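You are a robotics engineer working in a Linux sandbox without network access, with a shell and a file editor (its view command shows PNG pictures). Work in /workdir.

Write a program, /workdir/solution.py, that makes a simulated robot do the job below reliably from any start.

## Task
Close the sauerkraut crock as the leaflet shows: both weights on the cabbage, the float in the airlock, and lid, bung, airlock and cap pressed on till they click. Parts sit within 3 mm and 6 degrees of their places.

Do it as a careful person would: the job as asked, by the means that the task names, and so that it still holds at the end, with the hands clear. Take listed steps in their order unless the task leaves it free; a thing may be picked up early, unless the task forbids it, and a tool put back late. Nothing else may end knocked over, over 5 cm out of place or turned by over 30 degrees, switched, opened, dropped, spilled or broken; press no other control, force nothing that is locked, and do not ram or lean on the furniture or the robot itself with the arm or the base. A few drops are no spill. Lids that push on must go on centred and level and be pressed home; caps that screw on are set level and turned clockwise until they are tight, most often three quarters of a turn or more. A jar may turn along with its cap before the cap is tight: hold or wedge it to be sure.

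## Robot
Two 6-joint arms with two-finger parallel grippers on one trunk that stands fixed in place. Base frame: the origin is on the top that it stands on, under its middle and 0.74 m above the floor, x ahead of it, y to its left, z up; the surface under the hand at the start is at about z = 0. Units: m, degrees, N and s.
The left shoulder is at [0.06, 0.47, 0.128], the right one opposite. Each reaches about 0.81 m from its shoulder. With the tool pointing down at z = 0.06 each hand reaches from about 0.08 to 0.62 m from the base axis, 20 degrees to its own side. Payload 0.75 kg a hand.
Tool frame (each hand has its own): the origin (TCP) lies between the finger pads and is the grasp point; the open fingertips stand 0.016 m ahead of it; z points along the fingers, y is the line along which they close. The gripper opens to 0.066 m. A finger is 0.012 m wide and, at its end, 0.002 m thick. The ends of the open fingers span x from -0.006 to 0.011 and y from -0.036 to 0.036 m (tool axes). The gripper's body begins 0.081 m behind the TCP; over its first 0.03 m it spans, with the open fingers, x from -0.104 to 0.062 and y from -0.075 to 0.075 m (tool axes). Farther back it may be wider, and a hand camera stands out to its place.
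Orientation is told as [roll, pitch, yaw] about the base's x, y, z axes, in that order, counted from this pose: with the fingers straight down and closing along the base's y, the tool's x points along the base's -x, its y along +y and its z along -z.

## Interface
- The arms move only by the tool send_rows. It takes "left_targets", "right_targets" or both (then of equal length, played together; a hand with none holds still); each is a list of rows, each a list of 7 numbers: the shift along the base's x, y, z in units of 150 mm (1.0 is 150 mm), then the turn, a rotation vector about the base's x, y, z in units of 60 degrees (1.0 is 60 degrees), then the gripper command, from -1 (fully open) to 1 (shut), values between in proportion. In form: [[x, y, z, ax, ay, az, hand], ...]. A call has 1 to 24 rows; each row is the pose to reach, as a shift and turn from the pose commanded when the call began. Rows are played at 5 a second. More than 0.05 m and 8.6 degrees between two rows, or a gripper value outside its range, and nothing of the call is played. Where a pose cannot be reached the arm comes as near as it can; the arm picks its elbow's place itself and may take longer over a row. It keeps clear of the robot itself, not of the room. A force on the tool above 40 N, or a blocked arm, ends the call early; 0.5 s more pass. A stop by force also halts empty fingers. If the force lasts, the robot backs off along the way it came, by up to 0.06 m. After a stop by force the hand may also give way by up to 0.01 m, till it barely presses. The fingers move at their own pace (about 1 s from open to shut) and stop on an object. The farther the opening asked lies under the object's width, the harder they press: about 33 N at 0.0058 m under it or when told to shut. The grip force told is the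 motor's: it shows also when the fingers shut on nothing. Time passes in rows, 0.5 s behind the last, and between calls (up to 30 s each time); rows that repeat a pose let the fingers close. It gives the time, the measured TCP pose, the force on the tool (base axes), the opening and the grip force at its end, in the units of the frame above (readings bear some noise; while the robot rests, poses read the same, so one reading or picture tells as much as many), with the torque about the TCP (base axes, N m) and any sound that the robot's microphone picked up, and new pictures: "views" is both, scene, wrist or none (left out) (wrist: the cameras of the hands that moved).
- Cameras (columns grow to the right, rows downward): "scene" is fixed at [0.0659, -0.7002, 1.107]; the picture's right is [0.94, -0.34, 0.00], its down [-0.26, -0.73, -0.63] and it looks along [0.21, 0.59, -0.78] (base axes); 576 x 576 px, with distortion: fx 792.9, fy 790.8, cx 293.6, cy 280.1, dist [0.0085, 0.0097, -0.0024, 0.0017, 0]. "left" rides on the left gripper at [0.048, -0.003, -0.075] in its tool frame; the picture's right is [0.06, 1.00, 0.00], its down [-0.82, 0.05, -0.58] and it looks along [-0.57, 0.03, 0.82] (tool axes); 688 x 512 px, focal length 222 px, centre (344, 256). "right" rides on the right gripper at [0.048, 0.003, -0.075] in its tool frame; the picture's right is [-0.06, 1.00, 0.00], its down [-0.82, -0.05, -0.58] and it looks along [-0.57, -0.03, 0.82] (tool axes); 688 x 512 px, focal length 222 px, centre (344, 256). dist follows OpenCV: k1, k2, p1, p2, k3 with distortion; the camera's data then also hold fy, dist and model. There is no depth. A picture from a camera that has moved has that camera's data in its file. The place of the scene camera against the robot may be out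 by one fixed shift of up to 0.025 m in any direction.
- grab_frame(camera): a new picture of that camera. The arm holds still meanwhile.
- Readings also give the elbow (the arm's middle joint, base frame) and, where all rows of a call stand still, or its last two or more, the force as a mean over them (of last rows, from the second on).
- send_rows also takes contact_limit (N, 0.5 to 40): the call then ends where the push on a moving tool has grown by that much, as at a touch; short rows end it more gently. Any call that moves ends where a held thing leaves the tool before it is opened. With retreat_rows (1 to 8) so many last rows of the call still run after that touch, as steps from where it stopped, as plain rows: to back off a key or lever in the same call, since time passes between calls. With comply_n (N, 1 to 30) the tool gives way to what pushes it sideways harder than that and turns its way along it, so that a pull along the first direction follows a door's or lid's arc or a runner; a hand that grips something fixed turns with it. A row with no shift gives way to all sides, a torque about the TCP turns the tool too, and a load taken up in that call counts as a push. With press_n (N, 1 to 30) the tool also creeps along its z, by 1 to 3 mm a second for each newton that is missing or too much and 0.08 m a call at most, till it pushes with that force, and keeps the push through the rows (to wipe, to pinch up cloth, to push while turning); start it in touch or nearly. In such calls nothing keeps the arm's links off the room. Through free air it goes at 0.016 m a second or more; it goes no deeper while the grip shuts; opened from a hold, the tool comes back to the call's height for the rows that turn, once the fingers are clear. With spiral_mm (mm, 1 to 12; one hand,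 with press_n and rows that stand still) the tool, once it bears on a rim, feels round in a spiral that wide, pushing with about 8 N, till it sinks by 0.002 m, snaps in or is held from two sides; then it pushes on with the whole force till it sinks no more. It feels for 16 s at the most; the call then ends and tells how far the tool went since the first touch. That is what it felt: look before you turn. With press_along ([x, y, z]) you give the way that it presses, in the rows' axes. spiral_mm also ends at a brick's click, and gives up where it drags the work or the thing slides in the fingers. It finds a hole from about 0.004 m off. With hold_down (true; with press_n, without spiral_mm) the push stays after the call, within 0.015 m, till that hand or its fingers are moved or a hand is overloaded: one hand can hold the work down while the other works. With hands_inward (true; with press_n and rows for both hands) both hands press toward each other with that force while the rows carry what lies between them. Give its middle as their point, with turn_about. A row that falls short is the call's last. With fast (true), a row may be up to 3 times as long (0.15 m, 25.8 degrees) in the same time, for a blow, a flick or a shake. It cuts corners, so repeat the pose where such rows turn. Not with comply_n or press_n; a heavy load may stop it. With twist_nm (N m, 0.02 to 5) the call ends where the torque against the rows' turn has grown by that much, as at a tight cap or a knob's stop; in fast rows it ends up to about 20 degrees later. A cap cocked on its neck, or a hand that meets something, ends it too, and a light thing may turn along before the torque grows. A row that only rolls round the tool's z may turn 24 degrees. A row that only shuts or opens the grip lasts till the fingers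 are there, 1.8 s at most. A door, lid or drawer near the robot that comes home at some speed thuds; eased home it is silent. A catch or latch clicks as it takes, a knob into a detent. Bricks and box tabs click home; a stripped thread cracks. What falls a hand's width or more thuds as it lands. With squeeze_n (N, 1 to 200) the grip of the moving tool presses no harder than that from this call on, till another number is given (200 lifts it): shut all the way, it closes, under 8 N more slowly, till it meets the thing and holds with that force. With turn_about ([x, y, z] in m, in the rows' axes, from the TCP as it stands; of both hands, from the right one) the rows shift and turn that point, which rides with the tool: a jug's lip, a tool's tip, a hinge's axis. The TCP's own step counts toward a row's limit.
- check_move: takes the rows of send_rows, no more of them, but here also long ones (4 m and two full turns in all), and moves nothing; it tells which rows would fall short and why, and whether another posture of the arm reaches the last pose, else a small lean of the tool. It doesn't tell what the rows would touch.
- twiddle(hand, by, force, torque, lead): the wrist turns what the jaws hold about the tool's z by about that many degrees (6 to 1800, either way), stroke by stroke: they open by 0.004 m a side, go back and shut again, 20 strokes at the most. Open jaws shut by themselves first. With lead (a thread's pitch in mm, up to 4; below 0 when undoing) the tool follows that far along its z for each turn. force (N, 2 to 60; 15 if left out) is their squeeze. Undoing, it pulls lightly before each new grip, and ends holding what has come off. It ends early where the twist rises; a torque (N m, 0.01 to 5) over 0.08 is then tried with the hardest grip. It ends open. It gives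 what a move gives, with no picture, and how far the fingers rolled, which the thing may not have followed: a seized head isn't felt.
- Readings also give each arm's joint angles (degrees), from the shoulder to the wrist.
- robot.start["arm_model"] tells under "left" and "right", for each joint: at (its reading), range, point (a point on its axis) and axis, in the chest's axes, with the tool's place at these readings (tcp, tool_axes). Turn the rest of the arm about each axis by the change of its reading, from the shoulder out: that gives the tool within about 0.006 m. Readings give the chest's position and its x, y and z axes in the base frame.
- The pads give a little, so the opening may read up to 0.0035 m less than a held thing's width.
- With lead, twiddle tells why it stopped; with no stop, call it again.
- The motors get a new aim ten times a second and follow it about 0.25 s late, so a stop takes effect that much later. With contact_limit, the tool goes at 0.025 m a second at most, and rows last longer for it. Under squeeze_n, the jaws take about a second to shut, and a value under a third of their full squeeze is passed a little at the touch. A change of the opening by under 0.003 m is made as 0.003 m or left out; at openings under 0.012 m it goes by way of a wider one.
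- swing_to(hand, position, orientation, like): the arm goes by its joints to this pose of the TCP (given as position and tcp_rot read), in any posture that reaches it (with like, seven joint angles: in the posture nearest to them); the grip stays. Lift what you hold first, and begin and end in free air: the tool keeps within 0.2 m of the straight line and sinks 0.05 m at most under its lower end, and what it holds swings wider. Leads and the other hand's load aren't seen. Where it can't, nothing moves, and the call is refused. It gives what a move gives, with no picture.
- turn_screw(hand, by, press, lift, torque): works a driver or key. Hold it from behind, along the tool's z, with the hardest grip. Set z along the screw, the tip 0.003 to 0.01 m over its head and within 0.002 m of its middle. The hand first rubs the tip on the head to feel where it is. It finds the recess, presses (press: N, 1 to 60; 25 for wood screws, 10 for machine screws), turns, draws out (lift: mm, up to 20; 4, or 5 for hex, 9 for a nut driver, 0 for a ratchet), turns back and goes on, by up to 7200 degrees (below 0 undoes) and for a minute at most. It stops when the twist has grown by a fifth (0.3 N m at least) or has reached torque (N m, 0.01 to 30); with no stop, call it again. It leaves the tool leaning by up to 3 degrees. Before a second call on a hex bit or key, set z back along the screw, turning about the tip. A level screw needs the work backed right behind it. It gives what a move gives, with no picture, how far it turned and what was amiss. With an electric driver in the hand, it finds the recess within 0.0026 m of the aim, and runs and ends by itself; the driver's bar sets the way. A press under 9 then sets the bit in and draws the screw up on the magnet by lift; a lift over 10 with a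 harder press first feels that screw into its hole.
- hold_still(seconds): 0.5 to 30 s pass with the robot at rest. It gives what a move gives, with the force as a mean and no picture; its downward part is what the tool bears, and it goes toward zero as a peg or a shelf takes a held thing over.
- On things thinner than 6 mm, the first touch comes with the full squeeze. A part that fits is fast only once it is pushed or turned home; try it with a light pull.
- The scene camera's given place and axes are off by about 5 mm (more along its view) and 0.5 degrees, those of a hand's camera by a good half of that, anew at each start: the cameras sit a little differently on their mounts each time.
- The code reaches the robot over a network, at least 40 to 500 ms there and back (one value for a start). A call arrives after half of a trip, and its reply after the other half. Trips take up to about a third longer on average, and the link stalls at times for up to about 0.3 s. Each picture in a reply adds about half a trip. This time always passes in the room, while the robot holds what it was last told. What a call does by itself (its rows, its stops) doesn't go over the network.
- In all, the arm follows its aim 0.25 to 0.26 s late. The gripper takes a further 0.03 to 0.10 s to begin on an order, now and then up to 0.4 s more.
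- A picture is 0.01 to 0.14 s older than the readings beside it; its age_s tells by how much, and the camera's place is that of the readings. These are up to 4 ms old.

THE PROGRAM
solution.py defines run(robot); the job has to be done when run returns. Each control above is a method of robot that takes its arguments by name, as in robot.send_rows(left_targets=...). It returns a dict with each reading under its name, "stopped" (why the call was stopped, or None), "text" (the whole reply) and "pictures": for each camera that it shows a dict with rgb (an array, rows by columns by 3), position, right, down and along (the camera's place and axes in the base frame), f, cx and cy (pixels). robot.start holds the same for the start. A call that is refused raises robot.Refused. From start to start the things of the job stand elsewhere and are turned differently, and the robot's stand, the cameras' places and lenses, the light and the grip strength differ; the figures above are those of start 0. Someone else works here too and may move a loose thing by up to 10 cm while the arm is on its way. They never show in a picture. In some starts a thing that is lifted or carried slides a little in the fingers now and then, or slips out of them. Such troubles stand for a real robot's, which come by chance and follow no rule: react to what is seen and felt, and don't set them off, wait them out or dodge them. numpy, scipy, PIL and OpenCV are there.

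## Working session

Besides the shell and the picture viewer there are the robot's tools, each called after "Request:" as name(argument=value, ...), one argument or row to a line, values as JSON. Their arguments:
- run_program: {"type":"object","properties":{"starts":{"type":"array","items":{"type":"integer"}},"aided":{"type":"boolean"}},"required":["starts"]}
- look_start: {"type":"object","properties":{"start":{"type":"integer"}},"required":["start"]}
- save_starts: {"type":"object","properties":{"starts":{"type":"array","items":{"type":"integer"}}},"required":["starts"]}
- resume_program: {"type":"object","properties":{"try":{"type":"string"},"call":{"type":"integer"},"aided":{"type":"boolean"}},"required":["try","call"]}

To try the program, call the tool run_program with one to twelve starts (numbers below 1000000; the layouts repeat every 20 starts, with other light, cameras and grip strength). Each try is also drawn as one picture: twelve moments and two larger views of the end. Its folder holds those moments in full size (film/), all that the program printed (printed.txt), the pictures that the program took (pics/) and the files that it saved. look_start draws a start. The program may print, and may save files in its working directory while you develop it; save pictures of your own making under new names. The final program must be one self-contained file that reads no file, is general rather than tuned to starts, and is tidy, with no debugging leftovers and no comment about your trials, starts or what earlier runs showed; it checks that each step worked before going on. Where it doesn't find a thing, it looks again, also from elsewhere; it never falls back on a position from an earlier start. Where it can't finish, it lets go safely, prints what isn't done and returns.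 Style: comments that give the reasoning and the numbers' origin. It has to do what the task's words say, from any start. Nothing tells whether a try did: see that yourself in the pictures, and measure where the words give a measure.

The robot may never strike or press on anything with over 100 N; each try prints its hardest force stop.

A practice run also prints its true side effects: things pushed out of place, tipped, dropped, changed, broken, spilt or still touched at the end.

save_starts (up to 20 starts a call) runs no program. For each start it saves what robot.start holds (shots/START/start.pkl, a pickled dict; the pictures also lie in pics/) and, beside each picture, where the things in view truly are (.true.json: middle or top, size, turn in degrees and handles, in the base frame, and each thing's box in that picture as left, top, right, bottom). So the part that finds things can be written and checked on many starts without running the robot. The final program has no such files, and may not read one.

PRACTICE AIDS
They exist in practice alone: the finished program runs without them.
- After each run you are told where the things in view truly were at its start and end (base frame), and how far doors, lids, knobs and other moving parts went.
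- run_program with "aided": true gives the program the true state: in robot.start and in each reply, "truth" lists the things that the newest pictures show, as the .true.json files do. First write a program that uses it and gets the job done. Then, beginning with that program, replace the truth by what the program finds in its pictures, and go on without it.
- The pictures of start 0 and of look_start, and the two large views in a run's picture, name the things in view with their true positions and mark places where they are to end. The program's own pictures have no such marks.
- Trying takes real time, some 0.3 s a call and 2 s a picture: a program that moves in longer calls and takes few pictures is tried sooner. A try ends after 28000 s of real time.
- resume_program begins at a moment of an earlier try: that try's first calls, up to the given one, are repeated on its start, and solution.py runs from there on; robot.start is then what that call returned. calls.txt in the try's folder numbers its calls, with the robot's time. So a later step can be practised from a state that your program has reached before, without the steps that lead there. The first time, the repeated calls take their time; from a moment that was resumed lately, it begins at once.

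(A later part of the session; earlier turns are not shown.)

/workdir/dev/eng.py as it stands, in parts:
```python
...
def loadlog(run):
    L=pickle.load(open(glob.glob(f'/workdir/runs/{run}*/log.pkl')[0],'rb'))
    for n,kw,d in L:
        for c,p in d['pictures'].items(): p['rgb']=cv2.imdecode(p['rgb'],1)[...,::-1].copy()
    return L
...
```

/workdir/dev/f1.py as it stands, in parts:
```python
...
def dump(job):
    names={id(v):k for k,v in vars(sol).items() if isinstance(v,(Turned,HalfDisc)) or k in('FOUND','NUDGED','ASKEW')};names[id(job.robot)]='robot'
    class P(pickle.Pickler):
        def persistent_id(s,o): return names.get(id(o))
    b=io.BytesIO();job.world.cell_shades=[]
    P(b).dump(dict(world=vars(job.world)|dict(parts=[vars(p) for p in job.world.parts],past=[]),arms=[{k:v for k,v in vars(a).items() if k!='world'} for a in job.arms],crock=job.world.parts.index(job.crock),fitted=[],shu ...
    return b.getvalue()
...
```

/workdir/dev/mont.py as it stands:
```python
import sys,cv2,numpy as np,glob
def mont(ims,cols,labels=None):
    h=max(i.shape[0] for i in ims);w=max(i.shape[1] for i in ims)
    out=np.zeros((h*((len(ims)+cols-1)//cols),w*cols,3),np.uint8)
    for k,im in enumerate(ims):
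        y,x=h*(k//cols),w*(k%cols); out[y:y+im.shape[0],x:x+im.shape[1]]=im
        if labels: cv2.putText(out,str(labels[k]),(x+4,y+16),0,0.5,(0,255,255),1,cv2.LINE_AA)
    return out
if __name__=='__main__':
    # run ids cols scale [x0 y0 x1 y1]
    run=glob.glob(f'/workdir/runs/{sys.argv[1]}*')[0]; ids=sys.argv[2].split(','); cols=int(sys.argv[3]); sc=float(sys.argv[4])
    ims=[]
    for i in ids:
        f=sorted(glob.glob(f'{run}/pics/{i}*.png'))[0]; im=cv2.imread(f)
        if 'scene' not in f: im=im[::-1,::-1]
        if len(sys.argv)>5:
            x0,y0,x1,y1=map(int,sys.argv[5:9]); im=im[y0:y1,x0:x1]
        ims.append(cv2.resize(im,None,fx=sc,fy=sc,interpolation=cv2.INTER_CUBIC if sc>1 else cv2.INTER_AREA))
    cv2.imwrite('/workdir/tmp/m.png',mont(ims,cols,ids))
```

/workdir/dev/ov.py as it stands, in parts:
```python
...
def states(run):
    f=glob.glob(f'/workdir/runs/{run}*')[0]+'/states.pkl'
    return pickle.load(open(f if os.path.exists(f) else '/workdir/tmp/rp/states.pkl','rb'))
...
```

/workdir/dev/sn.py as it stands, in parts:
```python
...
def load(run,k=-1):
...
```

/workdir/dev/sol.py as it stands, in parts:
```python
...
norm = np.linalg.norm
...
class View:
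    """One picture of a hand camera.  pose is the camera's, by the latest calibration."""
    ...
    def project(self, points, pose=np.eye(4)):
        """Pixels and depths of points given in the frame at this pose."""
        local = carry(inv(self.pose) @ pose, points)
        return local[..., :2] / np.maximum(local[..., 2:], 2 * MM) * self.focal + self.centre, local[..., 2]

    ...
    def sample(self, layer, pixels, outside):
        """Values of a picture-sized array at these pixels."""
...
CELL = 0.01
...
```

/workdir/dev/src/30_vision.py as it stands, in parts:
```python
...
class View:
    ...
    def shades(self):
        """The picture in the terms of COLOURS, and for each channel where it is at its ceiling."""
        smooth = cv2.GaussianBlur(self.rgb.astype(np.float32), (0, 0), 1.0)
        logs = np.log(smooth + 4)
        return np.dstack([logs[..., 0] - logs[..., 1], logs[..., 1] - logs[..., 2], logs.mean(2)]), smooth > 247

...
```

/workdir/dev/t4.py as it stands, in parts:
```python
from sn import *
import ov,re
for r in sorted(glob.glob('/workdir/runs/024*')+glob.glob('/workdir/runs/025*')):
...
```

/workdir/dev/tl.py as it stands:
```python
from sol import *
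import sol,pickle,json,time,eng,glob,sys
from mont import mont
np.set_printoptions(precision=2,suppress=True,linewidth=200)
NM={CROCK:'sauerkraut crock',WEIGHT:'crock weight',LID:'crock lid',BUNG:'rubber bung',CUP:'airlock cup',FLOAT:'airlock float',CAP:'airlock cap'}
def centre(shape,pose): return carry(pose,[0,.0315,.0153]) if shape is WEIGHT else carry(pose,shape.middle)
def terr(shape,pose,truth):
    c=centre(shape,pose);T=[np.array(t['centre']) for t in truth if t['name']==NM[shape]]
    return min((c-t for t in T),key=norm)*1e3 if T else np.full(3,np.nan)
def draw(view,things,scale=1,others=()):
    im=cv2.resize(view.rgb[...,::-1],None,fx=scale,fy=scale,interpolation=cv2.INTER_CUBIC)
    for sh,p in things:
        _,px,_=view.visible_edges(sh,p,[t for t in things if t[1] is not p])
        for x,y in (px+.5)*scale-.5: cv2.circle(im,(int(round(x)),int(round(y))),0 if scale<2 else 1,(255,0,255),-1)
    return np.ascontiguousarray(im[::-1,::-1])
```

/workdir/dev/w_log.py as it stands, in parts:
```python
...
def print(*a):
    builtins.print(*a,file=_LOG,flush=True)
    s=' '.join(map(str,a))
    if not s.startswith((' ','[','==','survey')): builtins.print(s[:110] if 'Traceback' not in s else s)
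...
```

View /workdir/tmp/m.png

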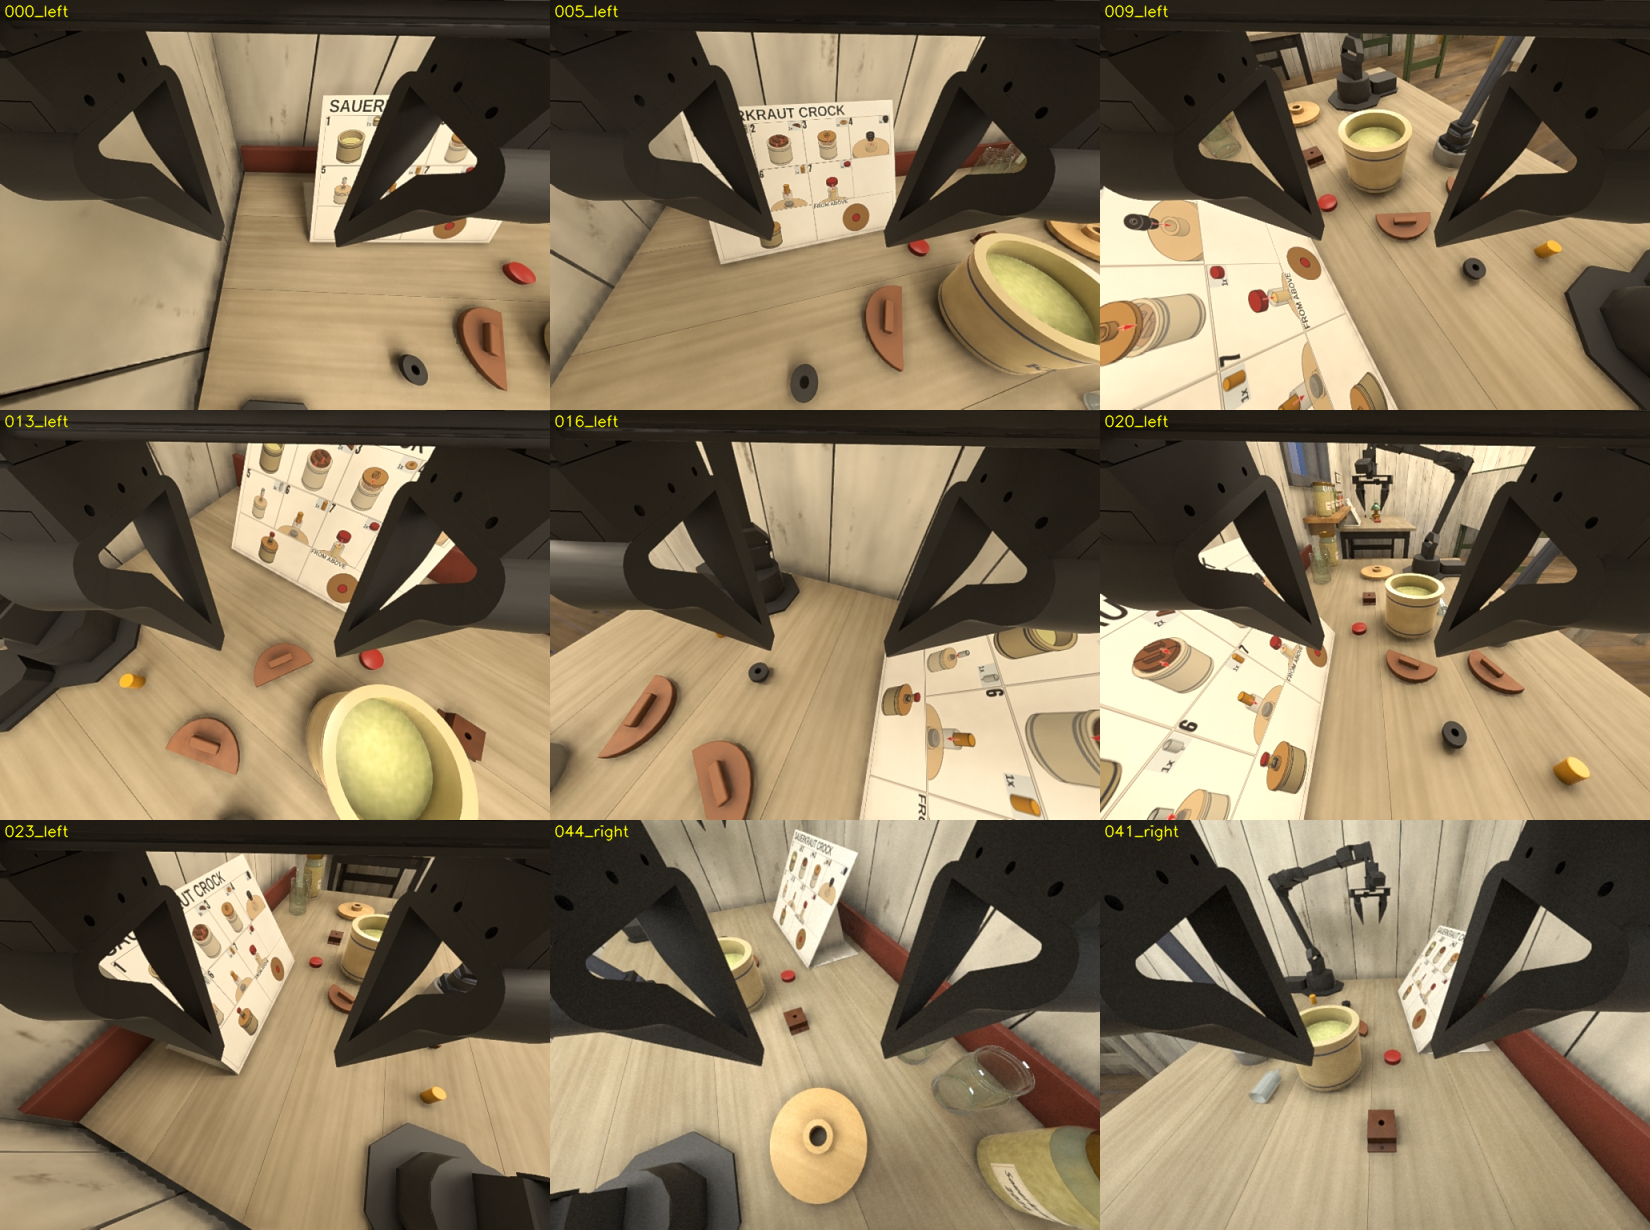

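View /workdir/tmp/m2.png

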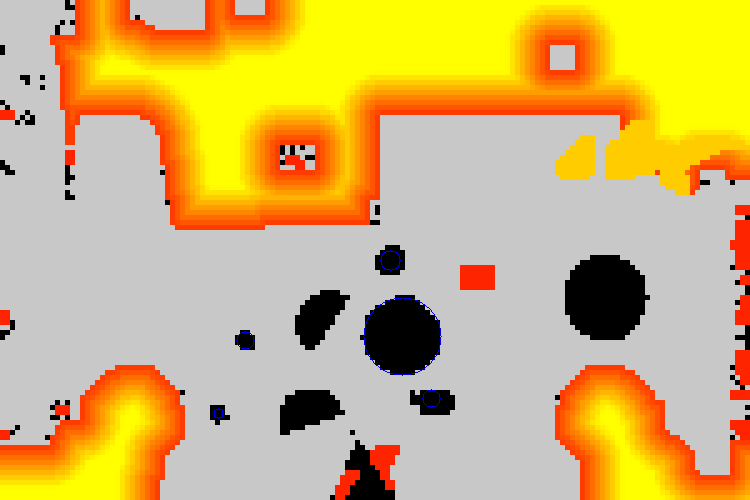

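```bash
cd /workdir/dev; ls ../shots | head -100 | tr '\n' ' '; python3 - <<'E'
import json,glob,numpy as np
for s in [13]:
    for f in glob.glob(f'/workdir/shots/{s}/pics/*scene.true.json'):
        T=json.load(open(f))
        for t in (T if isinstance(T,list) else T['things']): print({k:v for k,v in t.items() if k!='box'})
E
cat f2.py; cat d1.py; cat sv.py
```

```text
0 1 10 11 12 13 14 15 16 17 18 19 2 200 201 202 203 204 205 206 207 208 209 210 211 212 213 214 215 216 217 218 219 220 221 222 223 224 225 226 227 228 229 230 231 232 233 234 235 236 237 238 239 240 241 242 243 244 245 246 247 248 249 250 251 252 253 254 255 256 257 258 259 260 261 262 263 264 265 266 267 268 269 270 271 272 273 274 275 276 277 278 279 3 4 5 6 7 8 9 {'name': 'sauerkraut crock', 'centre': [0.22, -0.06, 0.068], 'size': [0.156, 0.156, 0.135], 'yaw': -90.0, 'tilt': 0, 'foot_top_z': [0.0, 0.135]}
{'name': 'crock weight', 'centre': [0.081, 0.132, 0.016], 'size': [0.123, 0.06, 0.031], 'yaw': -70.0, 'tilt': 0, 'foot_top_z': [0.0, 0.031]}
{'name': 'crock weight', 'centre': [0.258, 0.114, 0.016], 'size': [0.123, 0.06, 0.031], 'yaw': -30.0, 'tilt': 0, 'foot_top_z': [0.0, 0.031]}
{'name': 'airlock float', 'centre': [0.065, 0.306, 0.018], 'size': [0.023, 0.023, 0.036], 'yaw': -50.0, 'tilt': 0, 'foot_top_z': [0.0, 0.036]}
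{'name': 'crock lid', 'centre': [0.298, -0.463, 0.018], 'size': [0.156, 0.156, 0.036], 'yaw': -44.0, 'tilt': 0, 'foot_top_z': [0.0, 0.036]}
{'name': 'rubber bung', 'centre': [0.211, 0.254, 0.013], 'size': [0.036, 0.036, 0.026], 'yaw': 100.0, 'tilt': 0, 'foot_top_z': [0.0, 0.026]}
{'name': 'airlock cup', 'centre': [0.095, -0.118, 0.019], 'size': [0.037, 0.037, 0.077], 'yaw': 83.0, 'tilt': 90, 'foot_top_z': [0.0, 0.037]}
{'name': 'airlock cap', 'centre': [0.372, -0.035, 0.008], 'size': [0.044, 0.044, 0.016], 'yaw': -136.0, 'tilt': 0, 'foot_top_z': [0.0, 0.016]}
{'name': 'mason jar', 'centre': [0.55, -0.39, 0.063], 'size': [0.08, 0.076, 0.125], 'yaw': -99.0, 'tilt': 0, 'foot_top_z': [0.0, 0.125]}
{'name': 'leaflet', 'centre': [0.531, 0.193, 0.133], 'size': [0.42, 0.193, 0.265], 'yaw': -88.0, 'tilt': 0, 'foot_top_z': [0.0, 0.265]}
from sn import *
def costs(job,step):
    goals,plan=job.goals_for(step),job.plan_for(step)
    relay=job.planner.relay(plan.part,goals) if plan.cost>AWKWARD else plan
    return plan,relay
def advance(job,step,plan):
    w=job.world;part=plan.part
    if step.push: job.fasten(part,step);w.parts.remove(part)
    else: part.restart(job.on_axis(step.seat)@turn(2,yaw_of(plan.goal)),NUDGED);job.fitted.append(part)
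rng=np.random.default_rng(int(sys.argv[1]));N=int(sys.argv[2])
for k in range(int(sys.argv[1])%2,20,2):
    job=load(f'S{k:02d}');w=job.world;w.solve=lambda:None;s=f'{k}:';bad=[]
    for step in STEPS:
        plan,relay=costs(job,step);s+=f' {step.shape.name} {plan.cost:.1f}'+(f'/{relay.cost:.1f}' if relay is not plan else '')
        part=plan.part;p0=part.pose;n=0
        while n<N:
            a=rng.uniform(0,7);d=rng.uniform(.05,.1);pose=shift(part.middle*[1,1,0]+d*np.array([np.cos(a),np.sin(a),0]))@turn(2,rng.uniform(-.5,.5))@shift(-part.middle*[1,1,0])@p0
            pts=carry(pose,np.vstack(part.shape.pieces));pts[:,2]=np.maximum(pts[:,2],.02)
            if job.planner.room_for(pts,[part]).min()<.015 or abs(pts[:,1]).max()>.6 or pts[:,0].min()<.03: continue
            n+=1;part.pose=pose;others=[p for p in job.loose(WEIGHT) if p is not part]
            pl=min(job.planner.plans(part,job.goals_for(step)[::3]),key=lambda p:p.cost);c=pl.cost
            if not np.isfinite(c): c=job.planner.relay(part,job.goals_for(step)[::3]).cost
            if not np.isfinite(c): bad.append((step.shape.name,*np.round(part.middle[:2]*1e3).astype(int).tolist(),round(yaw_of(pose)/DEG)))
            part.pose=p0
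        advance(job,step,plan)
    print(s,'\n     bad',bad,flush=True)
from tl import *
for r in sorted(glob.glob('/workdir/runs/024*')+glob.glob('/workdir/runs/019*')+glob.glob('/workdir/runs/018*')+glob.glob('/workdir/runs/016*')):
    try: L=pickle.load(open(r+'/log.pkl','rb'))
    except Exception: continue
    last={};out=[]
    for i,(n,kw,d) in enumerate(L):
        T=d.get('truth') or []
        if not d['pictures']: continue
        for t in T:
            k=t['name'];c=np.array(t['centre'])
            if k not in NM.values(): continue
            if k=='crock weight':
                seen=last.setdefault(k,[])
                if c[2]<.025 and t['tilt']<1 and not any(norm(c-s)<.01 for s in seen):
                    if len(seen)>=2: out.append((i,k,np.round(c[:2]*1e3),'from one of',[np.round(s[:2]*1e3) for s in seen]))
                    seen.append(c)
                continue
            if k in last and norm(c-last[k][0])>.012 and abs(c[2]-last[k][0][2])<.002 and c[2]<.07 and last[k][0][2]<(.07 if 'sauer' in k else .025): out.append((i,k,np.round(last[k][0][:2]*1e3),np.round((c-last[k][0])[:2]*1e3),round(t['yaw']-last[k][1]) if 'yaw' in t else None))
            last[k]=(c,t.get('yaw',0))
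    print(r.split('/')[-1],*out)
# offline survey from a run's logged pictures
from tl import *
class Stub:
    class Refused(Exception): pass
def survey(run,L=None):
    L=L or eng.loadlog(run);r=Stub();r.start=L[0][2];job=Job(r);pics=[(i,l[2]) for i,l in enumerate(L) if l[0]=='grab_frame']
    state={'i':0};job.views=[]
    def picture(arm):
        i,rep=pics[state['i']];state['i']+=1
        last=[l[2] for l in L[:i] if 'left_position' in l[2]][-1]
        for a in job.arms: a.read(last)
        v=job.view_of(arm,rep['pictures'][arm.side]);v.call=i;job.views.append(v);return v
    job.picture=picture;job.travel=lambda *a:None
    job.survey();T=[]
    for l in L[:pics[state['i']-1][0]+1]:
        for t in l[2].get('truth') or []:
            if not any(u['name']==t['name'] and norm(np.subtract(u['centre'],t['centre']))<.005 for u in T): T.append(t)
    job.truth=T;job.L=L;return job
if __name__=='__main__':
    job=survey(sys.argv[1])
    for p in job.world.parts: print(p.shape.name,p.middle,len(p.sightings),terr(p.shape,p.pose,job.truth))
```

```bash
cd /workdir/dev; python3 - <<'E'
import json,glob,numpy as np
from tl import *
for s in range(20):
    T=[]
    for f in glob.glob(f'/workdir/shots/{s}/pics/*.true.json')+glob.glob(f'/workdir/shots/{s+200}/pics/*.true.json'):
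        t=json.load(open(f));T+=t if isinstance(t,list) else t['things']
    P={(t['name'],tuple(t['centre'][:2])) for t in T if t['name'] in NM.values()}
    P=sorted(P,key=lambda p:p[1][1])
    print(s,[(n.split()[-1],c) for n,c in P if abs(c[1])>.33])
E
ls -d ../runs/0* | tr '\n' ' '; ls -la ../runs/S13
```

```text
0 [('weight', (0.341, 0.34)), ('weight', (0.481, 0.448)), ('weight', (0.481, 0.449)), ('float', (0.205, 0.469)), ('bung', (0.361, 0.486))]
1 [('bung', (0.213, 0.371))]
2 [('float', (0.315, 0.347))]
3 [('float', (0.403, 0.334))]
4 [('cup', (0.434, -0.35)), ('weight', (0.255, 0.352))]
5 [('bung', (0.266, 0.367))]
6 [('cap', (0.262, -0.404))]
7 [('cap', (0.3, -0.357)), ('float', (0.313, 0.348))]
8 [('weight', (0.404, 0.476))]
9 [('weight', (0.422, 0.485))]
10 [('float', (0.459, 0.384)), ('bung', (0.395, 0.412))]
11 [('bung', (0.402, 0.483))]
12 [('weight', (0.33, 0.489))]
13 [('lid', (0.298, -0.463))]
14 [('lid', (0.293, -0.337))]
15 [('bung', (0.466, 0.339)), ('weight', (0.321, 0.39))]
16 [('weight', (0.284, 0.344))]
17 [('bung', (0.325, 0.363)), ('weight', (0.225, 0.461))]
18 [('float', (0.511, 0.379)), ('bung', (0.398, 0.465))]
19 [('lid', (0.332, -0.366)), ('cap', (0.546, -0.35)), ('weight', (0.318, 0.377))]
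../runs/002_start14 ../runs/003_start13 ../runs/004_start4 ../runs/005_start4 ../runs/006_start4 ../runs/007_start4 ../runs/008_start4 ../runs/009_start4 ../runs/010_start4 ../runs/011_start4 ../runs/012_start4 ../runs/013_start4 ../runs/014_start4 ../runs/015_start4 ../runs/016_start0 ../runs/016_start1 ../runs/016_start2 ../runs/016_start4 ../runs/017_start4 ../runs/018_start1 ../runs/018_start2 ../runs/018_start4 ../runs/018_start7 ../runs/019_start0 ../runs/019_start1 ../runs/019_start3 ../runs/019_start5 ../runs/019_start6 ../runs/019_start7 ../runs/024_start209 ../runs/024_start210 ../runs/024_start211 ../runs/024_start212 ../runs/024_start214 ../runs/024_start216 ../runs/024_start233 ../runs/024_start237 ../runs/024_start248 ../runs/024_start255 ../runs/024_start259 ../runs/024_start278 ../runs/025_start300 ../runs/025_start301 ../runs/025_start302 ../runs/025_start303 ../runs/025_start304 ../runs/025_start305 ../runs/025_start306 ../runs/025_start307 ../runs/025_start308 ../runs/025_start309 ../runs/025_start311 ../runs/025_start317 ../runs/026_start328 ../runs/026_start330 ../runs/026_start331 ../runs/026_start332 ../runs/026_start333 ../runs/026_start334 ../runs/026_start335 ../runs/026_start336 ../runs/026_start338 ../runs/026_start339 ../runs/026_start348 ../runs/026_start351 total 4800
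drwxr-xr-x  2 agent agent    4096 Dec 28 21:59 .
drwxr-xr-x 87 agent agent    4096 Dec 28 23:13 ..
-rw-r--r--  1 agent agent 4904125 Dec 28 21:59 snaps.pkl
```

```bash
cd /workdir/dev; cat > wl.py <<'E'
from sn import *
import ov
runs={}
for r in sorted(glob.glob('/workdir/runs/02[456]*')):
    if os.path.exists(r+'/states.pkl'): runs[int(r.split('start')[1])%20]=r.split('/')[-1]
print(runs)
G=np.moveaxis(np.mgrid[-0.2:0.8:.004,-0.95:0.95:.004,0:1],0,-1)[:,:,0]
ims=[];ids=[]
for k in range(20):
    if k not in runs: continue
    L=eng.loadlog(runs[k]);S=ov.states(runs[k]);sh=[]
    for key in sorted(S)[:14]:
        st=S[key];v=View(st['side'],L[key[0]][2]['pictures'][st['side']],st['gap']);v.pose=st['pose'];m=np.unpackbits(st['masked']).reshape(512,688)>0
        px,d=v.project(G);rgb=L[key[0]][2]['pictures'][st['side']]['rgb']
        c=cv2.remap(rgb,px[...,0].astype('f4'),px[...,1].astype('f4'),cv2.INTER_LINEAR).astype('f4')
        c[(d<.05)|v.sample(m,px,True)]=np.nan;sh.append(c)
    im=np.nan_to_num(np.nanmedian(sh,0)).astype(np.uint8)[::-1,::-1,::-1].copy()
    for y in (-.6,.6): j=int((.95-y)/.004);im[:12,j]=im[-12:,j]=(0,0,255)
    ims.append(im);ids.append(k)
cv2.imwrite('/workdir/tmp/m.png',mont(ims,4,ids))
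E
grep -n "^import\|^from" tl.py; sed -i 's/^import ov/import ov,os/' wl.py; python3 wl.py 2>&1 | grep -v Warn | tail -5
```

```text
1:from sol import *
2:import sol,pickle,json,time,eng,glob,sys
3:from mont import mont
  im=np.nan_to_num(np.nanmedian(sh,0)).astype(np.uint8)[::-1,::-1,::-1].copy()
{9: '025_start309', 10: '026_start330', 11: '026_start351', 12: '026_start332', 14: '026_start334', 16: '026_start336', 13: '026_start333', 17: '025_start317', 8: '026_start348', 15: '026_start335', 19: '026_start339', 18: '026_start338', 0: '025_start300', 1: '025_start301', 2: '025_start302', 3: '025_start303', 4: '025_start304', 5: '025_start305', 6: '025_start306', 7: '025_start307'}
```

View /workdir/tmp/m.png

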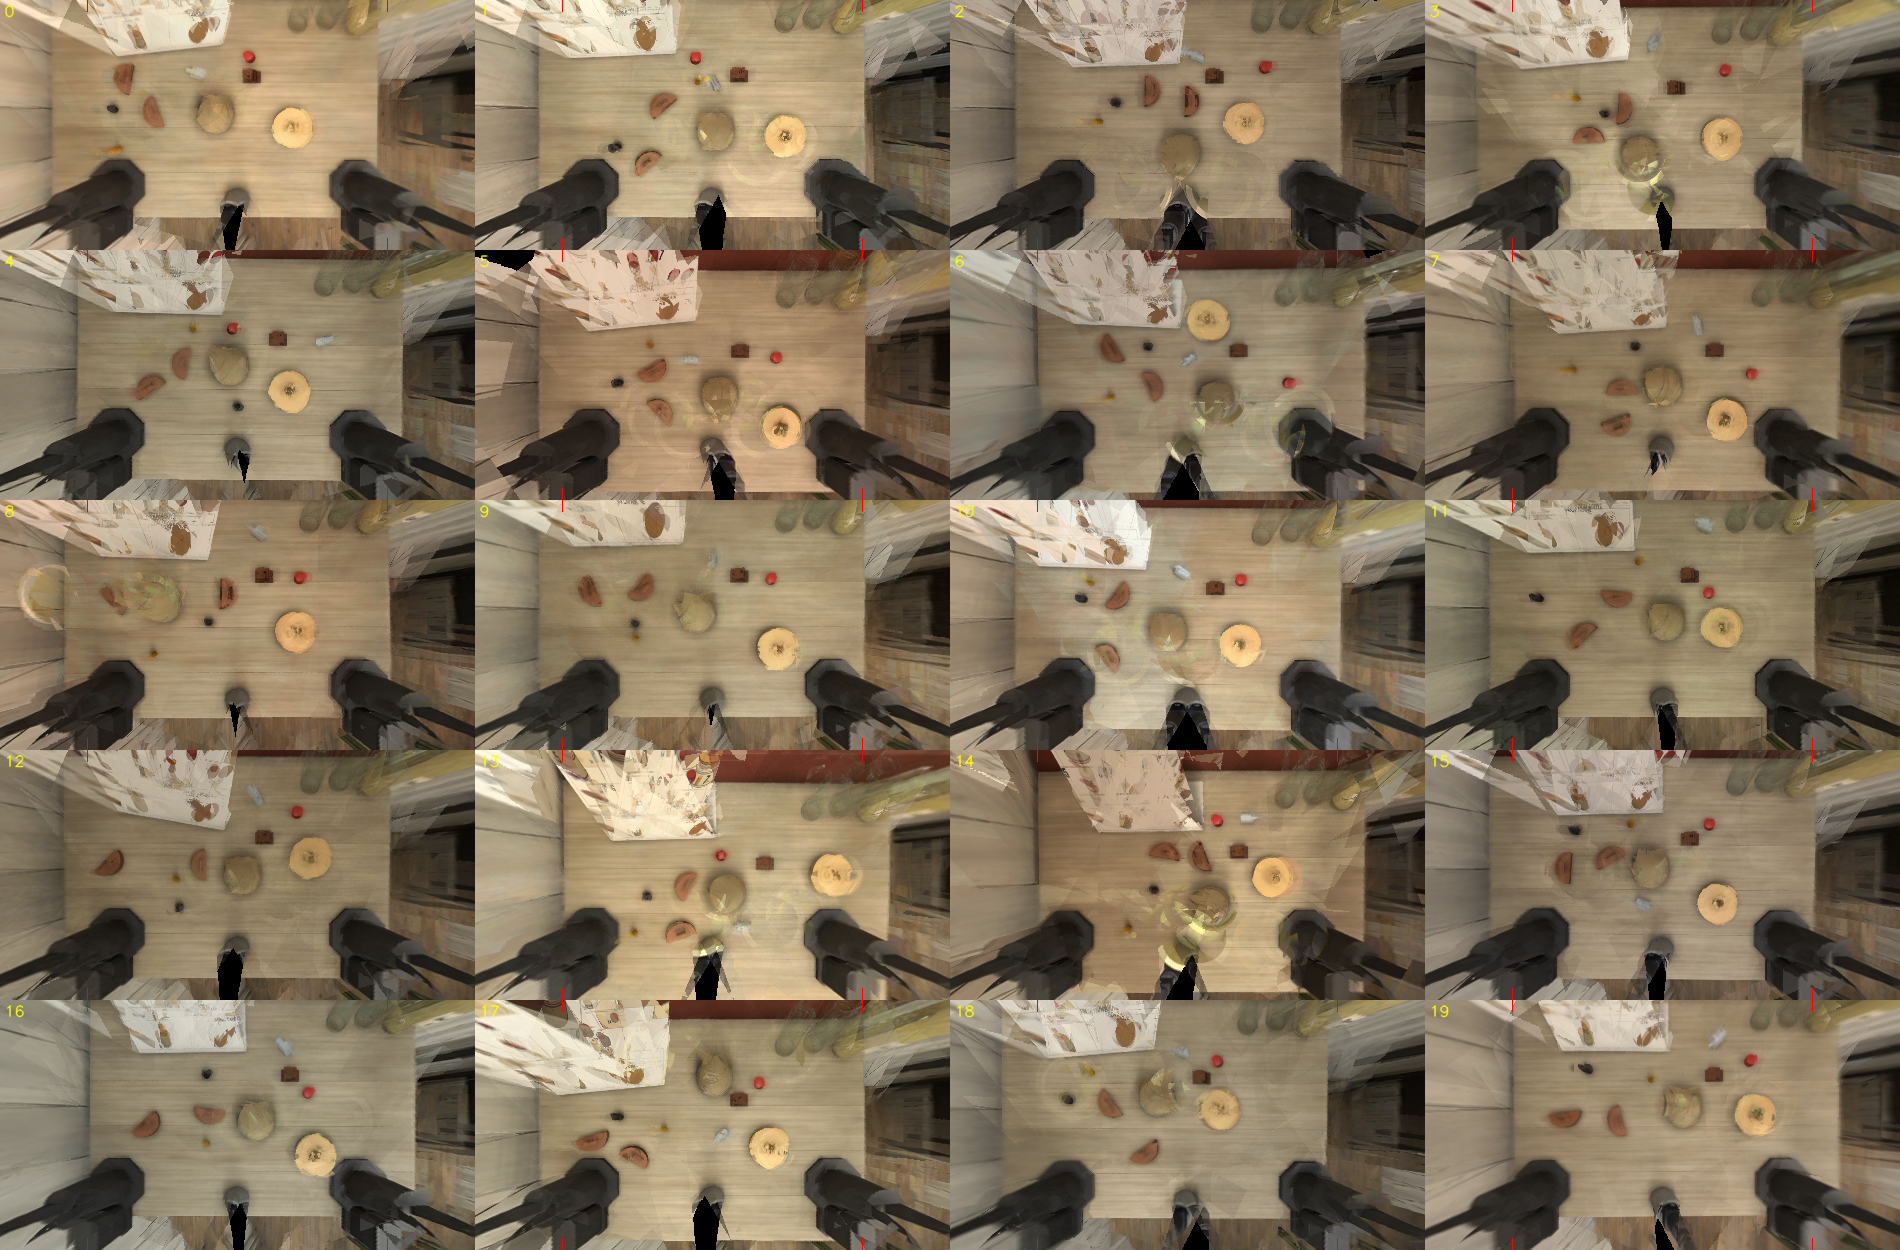

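```bash
cd /workdir/dev; cat > wl2.py <<'E'
from sn import *
import ov,os,warnings
warnings.simplefilter('ignore')
G=np.moveaxis(np.mgrid[-0.1:0.9:CELL,-0.8:0.8:CELL,0:1],0,-1)[:,:,0]
out={}
for r in sorted(glob.glob('/workdir/runs/02[456]*')):
    if not os.path.exists(r+'/states.pkl'): continue
    run=r.split('/')[-1];k=int(run.split('start')[1])%20
    L=pickle.load(open(r+'/log.pkl','rb'));S=ov.states(run);sh=[]
    for key in sorted(S)[:14]:
        p=dict(L[key[0]][2]['pictures'][key[1]]);p['rgb']=cv2.imdecode(p['rgb'],1)[...,::-1].copy()
        st=S[key];v=View(st['side'],p,st['gap']);v.pose=st['pose'];m=np.unpackbits(st['masked']).reshape(512,688)>0
        m=cv2.dilate(m.astype(np.uint8),np.ones((9,9)))>0
        px,d=v.project(G);c=v.sample(cv2.blur(v.shades()[0],(3,3)),px,0)
        c[(d<.05)|v.sample(m,px,True)]=np.nan;sh.append(c)
    out[(k,run)]=np.array(sh,'f4')
pickle.dump(out,open('/workdir/tmp/wl.pkl','wb'))
E
python3 wl2.py; grep -n "def shades" -A12 src/30_vision.py; grep -n "COLOURS" -A8 src/30_vision.py | head -30; python3 - <<'E'
import pickle,numpy as np,warnings
warnings.simplefilter('ignore')
np.set_printoptions(linewidth=220)
D=pickle.load(open('/workdir/tmp/wl.pkl','rb'));y=np.arange(-.8,.8,.01)
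for (k,run),sh in sorted(D.items()):
    d=(sh[:,30:65,2:]-sh[:,30:65,:-2]);st=np.linalg.norm(np.nanmedian(d,axis=(0,1))/[.03,.05,.4],axis=-1);yy=y[1:-1]
    print(k,run[-3:],'L',np.nan_to_num(st[yy>.545]*10).round().astype(int),'R',np.nan_to_num(st[yy<-.545][::-1]*10).round().astype(int).clip(0,99)[:20])
E
```

```text
76:    def shades(self):
77-        """The picture in the terms of COLOURS, and for each channel where it is at its ceiling."""
78-        smooth = cv2.GaussianBlur(self.rgb.astype(np.float32), (0, 0), 1.0)
79-        logs = np.log(smooth + 4)
80-        return np.dstack([logs[..., 0] - logs[..., 1], logs[..., 1] - logs[..., 2], logs.mean(2)]), smooth > 247
81-
82-    def coloured(self, colour):
83-        low, high = np.array(COLOURS[colour]).T + self.tint
84-        shades, glare = self.shades()
85-        if colour in ("wood", "amber"):
86-            # These are brighter than the table, and glare cuts off their red first, then their green.
87-            shades = np.where(glare & [True, True, False], np.clip(low, shades, shades + 0.3), shades)
88-        return ((shades >= low) & (shades <= high)).all(-1) & ~self.masked
9:COLOURS = {"table": ((-0.045, 0.055), (-0.075, 0.08), (-0.75, 0.45)),
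10-           "green": ((-0.25, -0.055), (0.0, 0.5), (-0.7, 1)),
11-           "wood": ((0.055, 0.17), (0.07, 0.45), (-0.6, 1)),
12-           "clay": ((0.17, 0.46), (-0.05, 0.42), (-1.6, 0.3)),
13-           "amber": ((0.05, 0.5), (0.5, 4), (-1.5, 1)),
14-           "red": ((0.42, 3), (-0.5, 0.45), (-2, 0.5)),
15-           "black": ((-0.3, 0.1), (-0.5, 0.1), (-4, -0.62)),
16-           "pale": ((-0.4, -0.04), (-0.6, -0.07), (-0.45, 1.5))}
17-# The outline of a finger and its carriage, as (x, outwards from the pad, z).
--
77:        """The picture in the terms of COLOURS, and for each channel where it is at its ceiling."""
78-        smooth = cv2.GaussianBlur(self.rgb.astype(np.float32), (0, 0), 1.0)
79-        logs = np.log(smooth + 4)
80-        return np.dstack([logs[..., 0] - logs[..., 1], logs[..., 1] - logs[..., 2], logs.mean(2)]), smooth > 247
81-
82-    def coloured(self, colour):
83:        low, high = np.array(COLOURS[colour]).T + self.tint
84-        shades, glare = self.shades()
85-        if colour in ("wood", "amber"):
86-            # These are brighter than the table, and glare cuts off their red first, then their green.
87-            shades = np.where(glare & [True, True, False], np.clip(low, shades, shades + 0.3), shades)
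88-        return ((shades >= low) & (shades <= high)).all(-1) & ~self.masked
89-
90-    def silhouette(self, pieces, pose):
91-        mask = np.zeros(self.rgb.shape[:2], np.uint8)
0 300 L [ 1  1  0  0  0  1  1  1  1  0  0  0  0  0  1  2  3  5 10 12  8  4  3  2] R [ 5 20 23  2  1  2  1  1  1  1  3  1  1  2  3  2  2  2  2  0]
1 301 L [ 1  1  1  1  1  1  1  1  1  1  1  2  3  8 13 12  5  3  2  2  1  1  1  1] R [ 1  0  0  1  1  8 16  9  7  5  2  2  1  1  1  3  4  5  3  3]
2 302 L [ 1  1  1  1  0  0  1  1  1  1  2  5  6 11 13  8  4  2  1  1  2  1  1  1] R [ 1  0  0  1  1  1 14 23 10  4  2  3  6  3  2  4  4  2  1  1]
3 303 L [ 2  2  1  1  1  1  1  1  1  0  0  0  0  1  1  2  4  6  8 13 10  6  3  2] R [ 9 19 14  3  3  2  1  1  1  2  3  4  5  2  2  1  1  1  1  1]
4 304 L [ 1  1  1  0  1  1  2  5 13 16  9  4  2  2  2  2  1  1  1  1  1  1  1  1] R [ 0  0  0  1  0  0  0  0  1  1  5 14 13  4  2  2  2  2  1  0]
5 305 L [ 1  1  1  1  1  1  1  1  0  0  1  2  4 10 13 12  6  4  2  2  1  1  1  1] R [ 0  0  1  1  1  4 20 20  6  4  2  2  2  1  2  3  3  1  1  1]
6 306 L [ 1  1  2  6 19 21  6  5  2  2  2  2  1  1  1  1  1  1  1  0  0  0  0  0] R [ 1  1  0  0  0  0  1  1  1  1  0  1  1  1  2  7 14 14  7  5]
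7 307 L [ 1  2  3  6 11 11  6  3  2  2  2  2  1  1  1  1  1  1  1  1  0  0  0  0] R [ 0  1  0  1  0  0  1  1  1  1  1  1  1  1  2  5 11 13  5  3]
8 248 L [ 0  1  1  0  0  0  0  0  1  1  0  0  1  7 12  5  2  2  2  2  2  2  2  2] R [ 1  0  1  1  1 12 23 18  8  3  1  3  3  4  5  3  2  2  1  1]
8 328 L [ 1  1  0  0  0  0  0  0  1  1  1  1  2  7 12 11  2  1  1  1  1  1  1  1] R [ 0  1  1  1  1  7 17 16 10  6  2  3  3  2  3  4  3  2  1  1]
8 348 L [ 1  1  1  0  1  0  0  0  1  1  1  1  2 10 11  9  1  1  1  1  1  1  1  1] R [ 0  0  1  1  1  7 20 21  8  3  2  4  4  4  3  1  1  1  1  1]
9 209 L [ 0  0  0  0  0  0  0  1  0  1  1  2  3  7 13 12  6  3  1  1  1  1  1  1] R [ 1  0  1  1  1  9 19 15  7  3  2  3  3  2  2  2  1  1  1  1]
9 309 L [ 0  0  0  0  0  0  0  0  0  0  1  2  4  8 12 10  5  3  2  1  1  1  1  1] R [ 0  0  1  1  1  9 23 17  8  3  2  3  4  4  3  3  2  1  1  1]
10 210 L [ 1  1  1  1  1  1  1  1  0  1  2  3  6 12 13  9  4  2  2  2  2  1  1  1] R [ 0  0  0  1  1  2 11 17 10  5  3  1  3  2  1  3  4  2  1  1]
10 330 L [ 1  1  1  1  1  1  1  1  0  1  2  3  6 11 12  9  5  3  2  1  1  1  1  1] R [ 0  0  0  1  1  2 14 17  6  7  4  1  2  1  2  2  3  2  2  1]
11 211 L [ 1  1  1  0  1  0  0  1  0  1  2  3  4  8 10 11  6  3  2  1  1  1  1  1] R [ 0  0  1  1  1  6 19 18  9  3  2  4  4  2  4  3  2  2  1  1]
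11 311 L [ 1  1  0  0  0  0  0  0  0  1  2  4  5  9 12 10  5  3  2  1  1  1  1  1] R [ 0  0  0  1  1  4 17 18  7  3  2  3  5  6  3  1  1  1  1  1]
11 331 L [ 1  1  1  1  1  0  0  0  1  1  2  3  4  9 11  9  5  3  2  2  1  1  1  1] R [ 0  0  1  1  1  8 20 17  7  3  2  3  3  3  5  5  3  2  1  1]
11 351 L [ 1  1  0  0  0  0  0  0  0  1  2  3  5  9 13 11  5  3  1  1  1  1  1  1] R [ 1  0  1  1  1  8 21 16  6  3  2  3  4  5  3  1  2  2  1  1]
12 212 L [ 1  0  0  0  1  0  0  0  1  0  1  2  4  9 12 11  5  3  2  2  1  1  1  1] R [ 0  0  0  1  0 10 23 17  4  3  1  1  1  1  1  2  1  2  1  0]
12 332 L [ 1  1  1  1  1  0  0  1  0  0  1  2  5 10 13 11  5  3  2  2  1  1  1  1] R [ 1  0  0  1  1  9 24 16  6  5  2  2  4  6  4  3  3  1  1  1]
13 233 L [ 1  1  3  8 21 16  5  4  2  2  2  1  1  1  1  1  1  1  1  1  0  0  0  0] R [ 3  3  2  1  1  1  1  1  1  1  1  1  1  1  1  7 11  8  4  4]
13 333 L [ 0  1  2  6 18 16  5  3  2  2  1  1  1  1  1  1  1  1  1  0  0  0  0  0] R [ 3  2  2  1  1  1  1  1  1  1  1  1  1  1  1  6 13 12  4  4]
14 214 L [ 0  1  2  6 21 13  6  4  3  2  1  1  1  1  1  1  1  0  0  0  0  0  0  0] R [ 0  0  0  0  0  0  1  1  1  1  1  1  1  1  2  6 12 10  6  5]
14 334 L [ 1  1  3  7 23 18  6  5  2  1  1  2  1  1  1  1  1  1  0  0  0  0  0  0] R [ 1  1  0  0  0  0  1  1  1  1  0  1  1  2  3  6 16 14  5  6]
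15 255 L [ 1  1  1  0  0  0  0  1  0  1  1  2  5  9 14 12  5  2  1  1  1  1  1  1] R [ 0  0  0  1  1  4 18 18 10  5  2  2  2  2  2  3  3  2  2  1]
15 335 L [ 1  1  1  1  1  0  1  1  0  1  2  3  5  9 12 11  5  3  2  1  1  1  1  1] R [ 0  0  0  1  1  6 19 16  6  4  2  2  2  1  2  3  3  1  1  1]
16 216 L [ 1  2  4  9 18 13  4  3  2  2  2  2  1  1  1  1  1  1  0  0  1  0  0  0] R [ 1  1  1  0  0  0  1  1  1  1  1  1  1  1  2  9 14 11  5  6]
16 336 L [ 1  2  4 12 20 10  3  2  2  2  2  2  1  1  1  1  1  1  0  0  0  0  0  0] R [ 0  1  0  0  0  0  0  1  1  1  0  1  1  1  1  5 13 13  6  3]
17 237 L [ 0  1  0  0  0  1  1  1  1  0  0  1  2  4 11 11  6  2  2  2  2  1  1  1] R [ 0  0  1  1  1  9 21 15  6  3  1  1  1  2  2  2  2  1  1  1]
17 317 L [ 1  1  0  0  0  1  1  1  1  1  0  1  2  7 11 11  4  1  2  2  1  1  1  1] R [ 0  0  0  1  1  9 18 15  5  3  1  1  2  1  4  3  1  1  0  0]
18 278 L [ 1  1  1  0  0  1  1  0  0  0  0  0  0  0  1  1  2  4  8 14 13  6  3  2] R [ 7 22 19  3  2  2  1  1  1  2  3  3  2  3  2  1  1  1  1  2]
18 338 L [ 1  1  1  1  1  1  1  1  0  0  0  0  0  0  1  2  3  5 10 12 11  5  4  2] R [ 8 24 19  4  1  3  2  1  1  1  3  3  4  3  2  1  1  1  0  1]
19 259 L [ 1  2  3  6 13 13  7  3  2  2  2  1  1  1  1  1  1  1  1  1  1  0  0  0] R [ 1  0  1  0  0  0  1  1  1  1  0  1  1  1  3 11 14  8  4  5]
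19 339 L [ 1  1  3  7 13 12  4  2  2  2  2  1  1  1  1  1  1  1  1  1  0  0  0  0] R [ 0  1  1  0  0  0  1  1  1  1  1  1  1  1  3  9 14 11  6  3]
```

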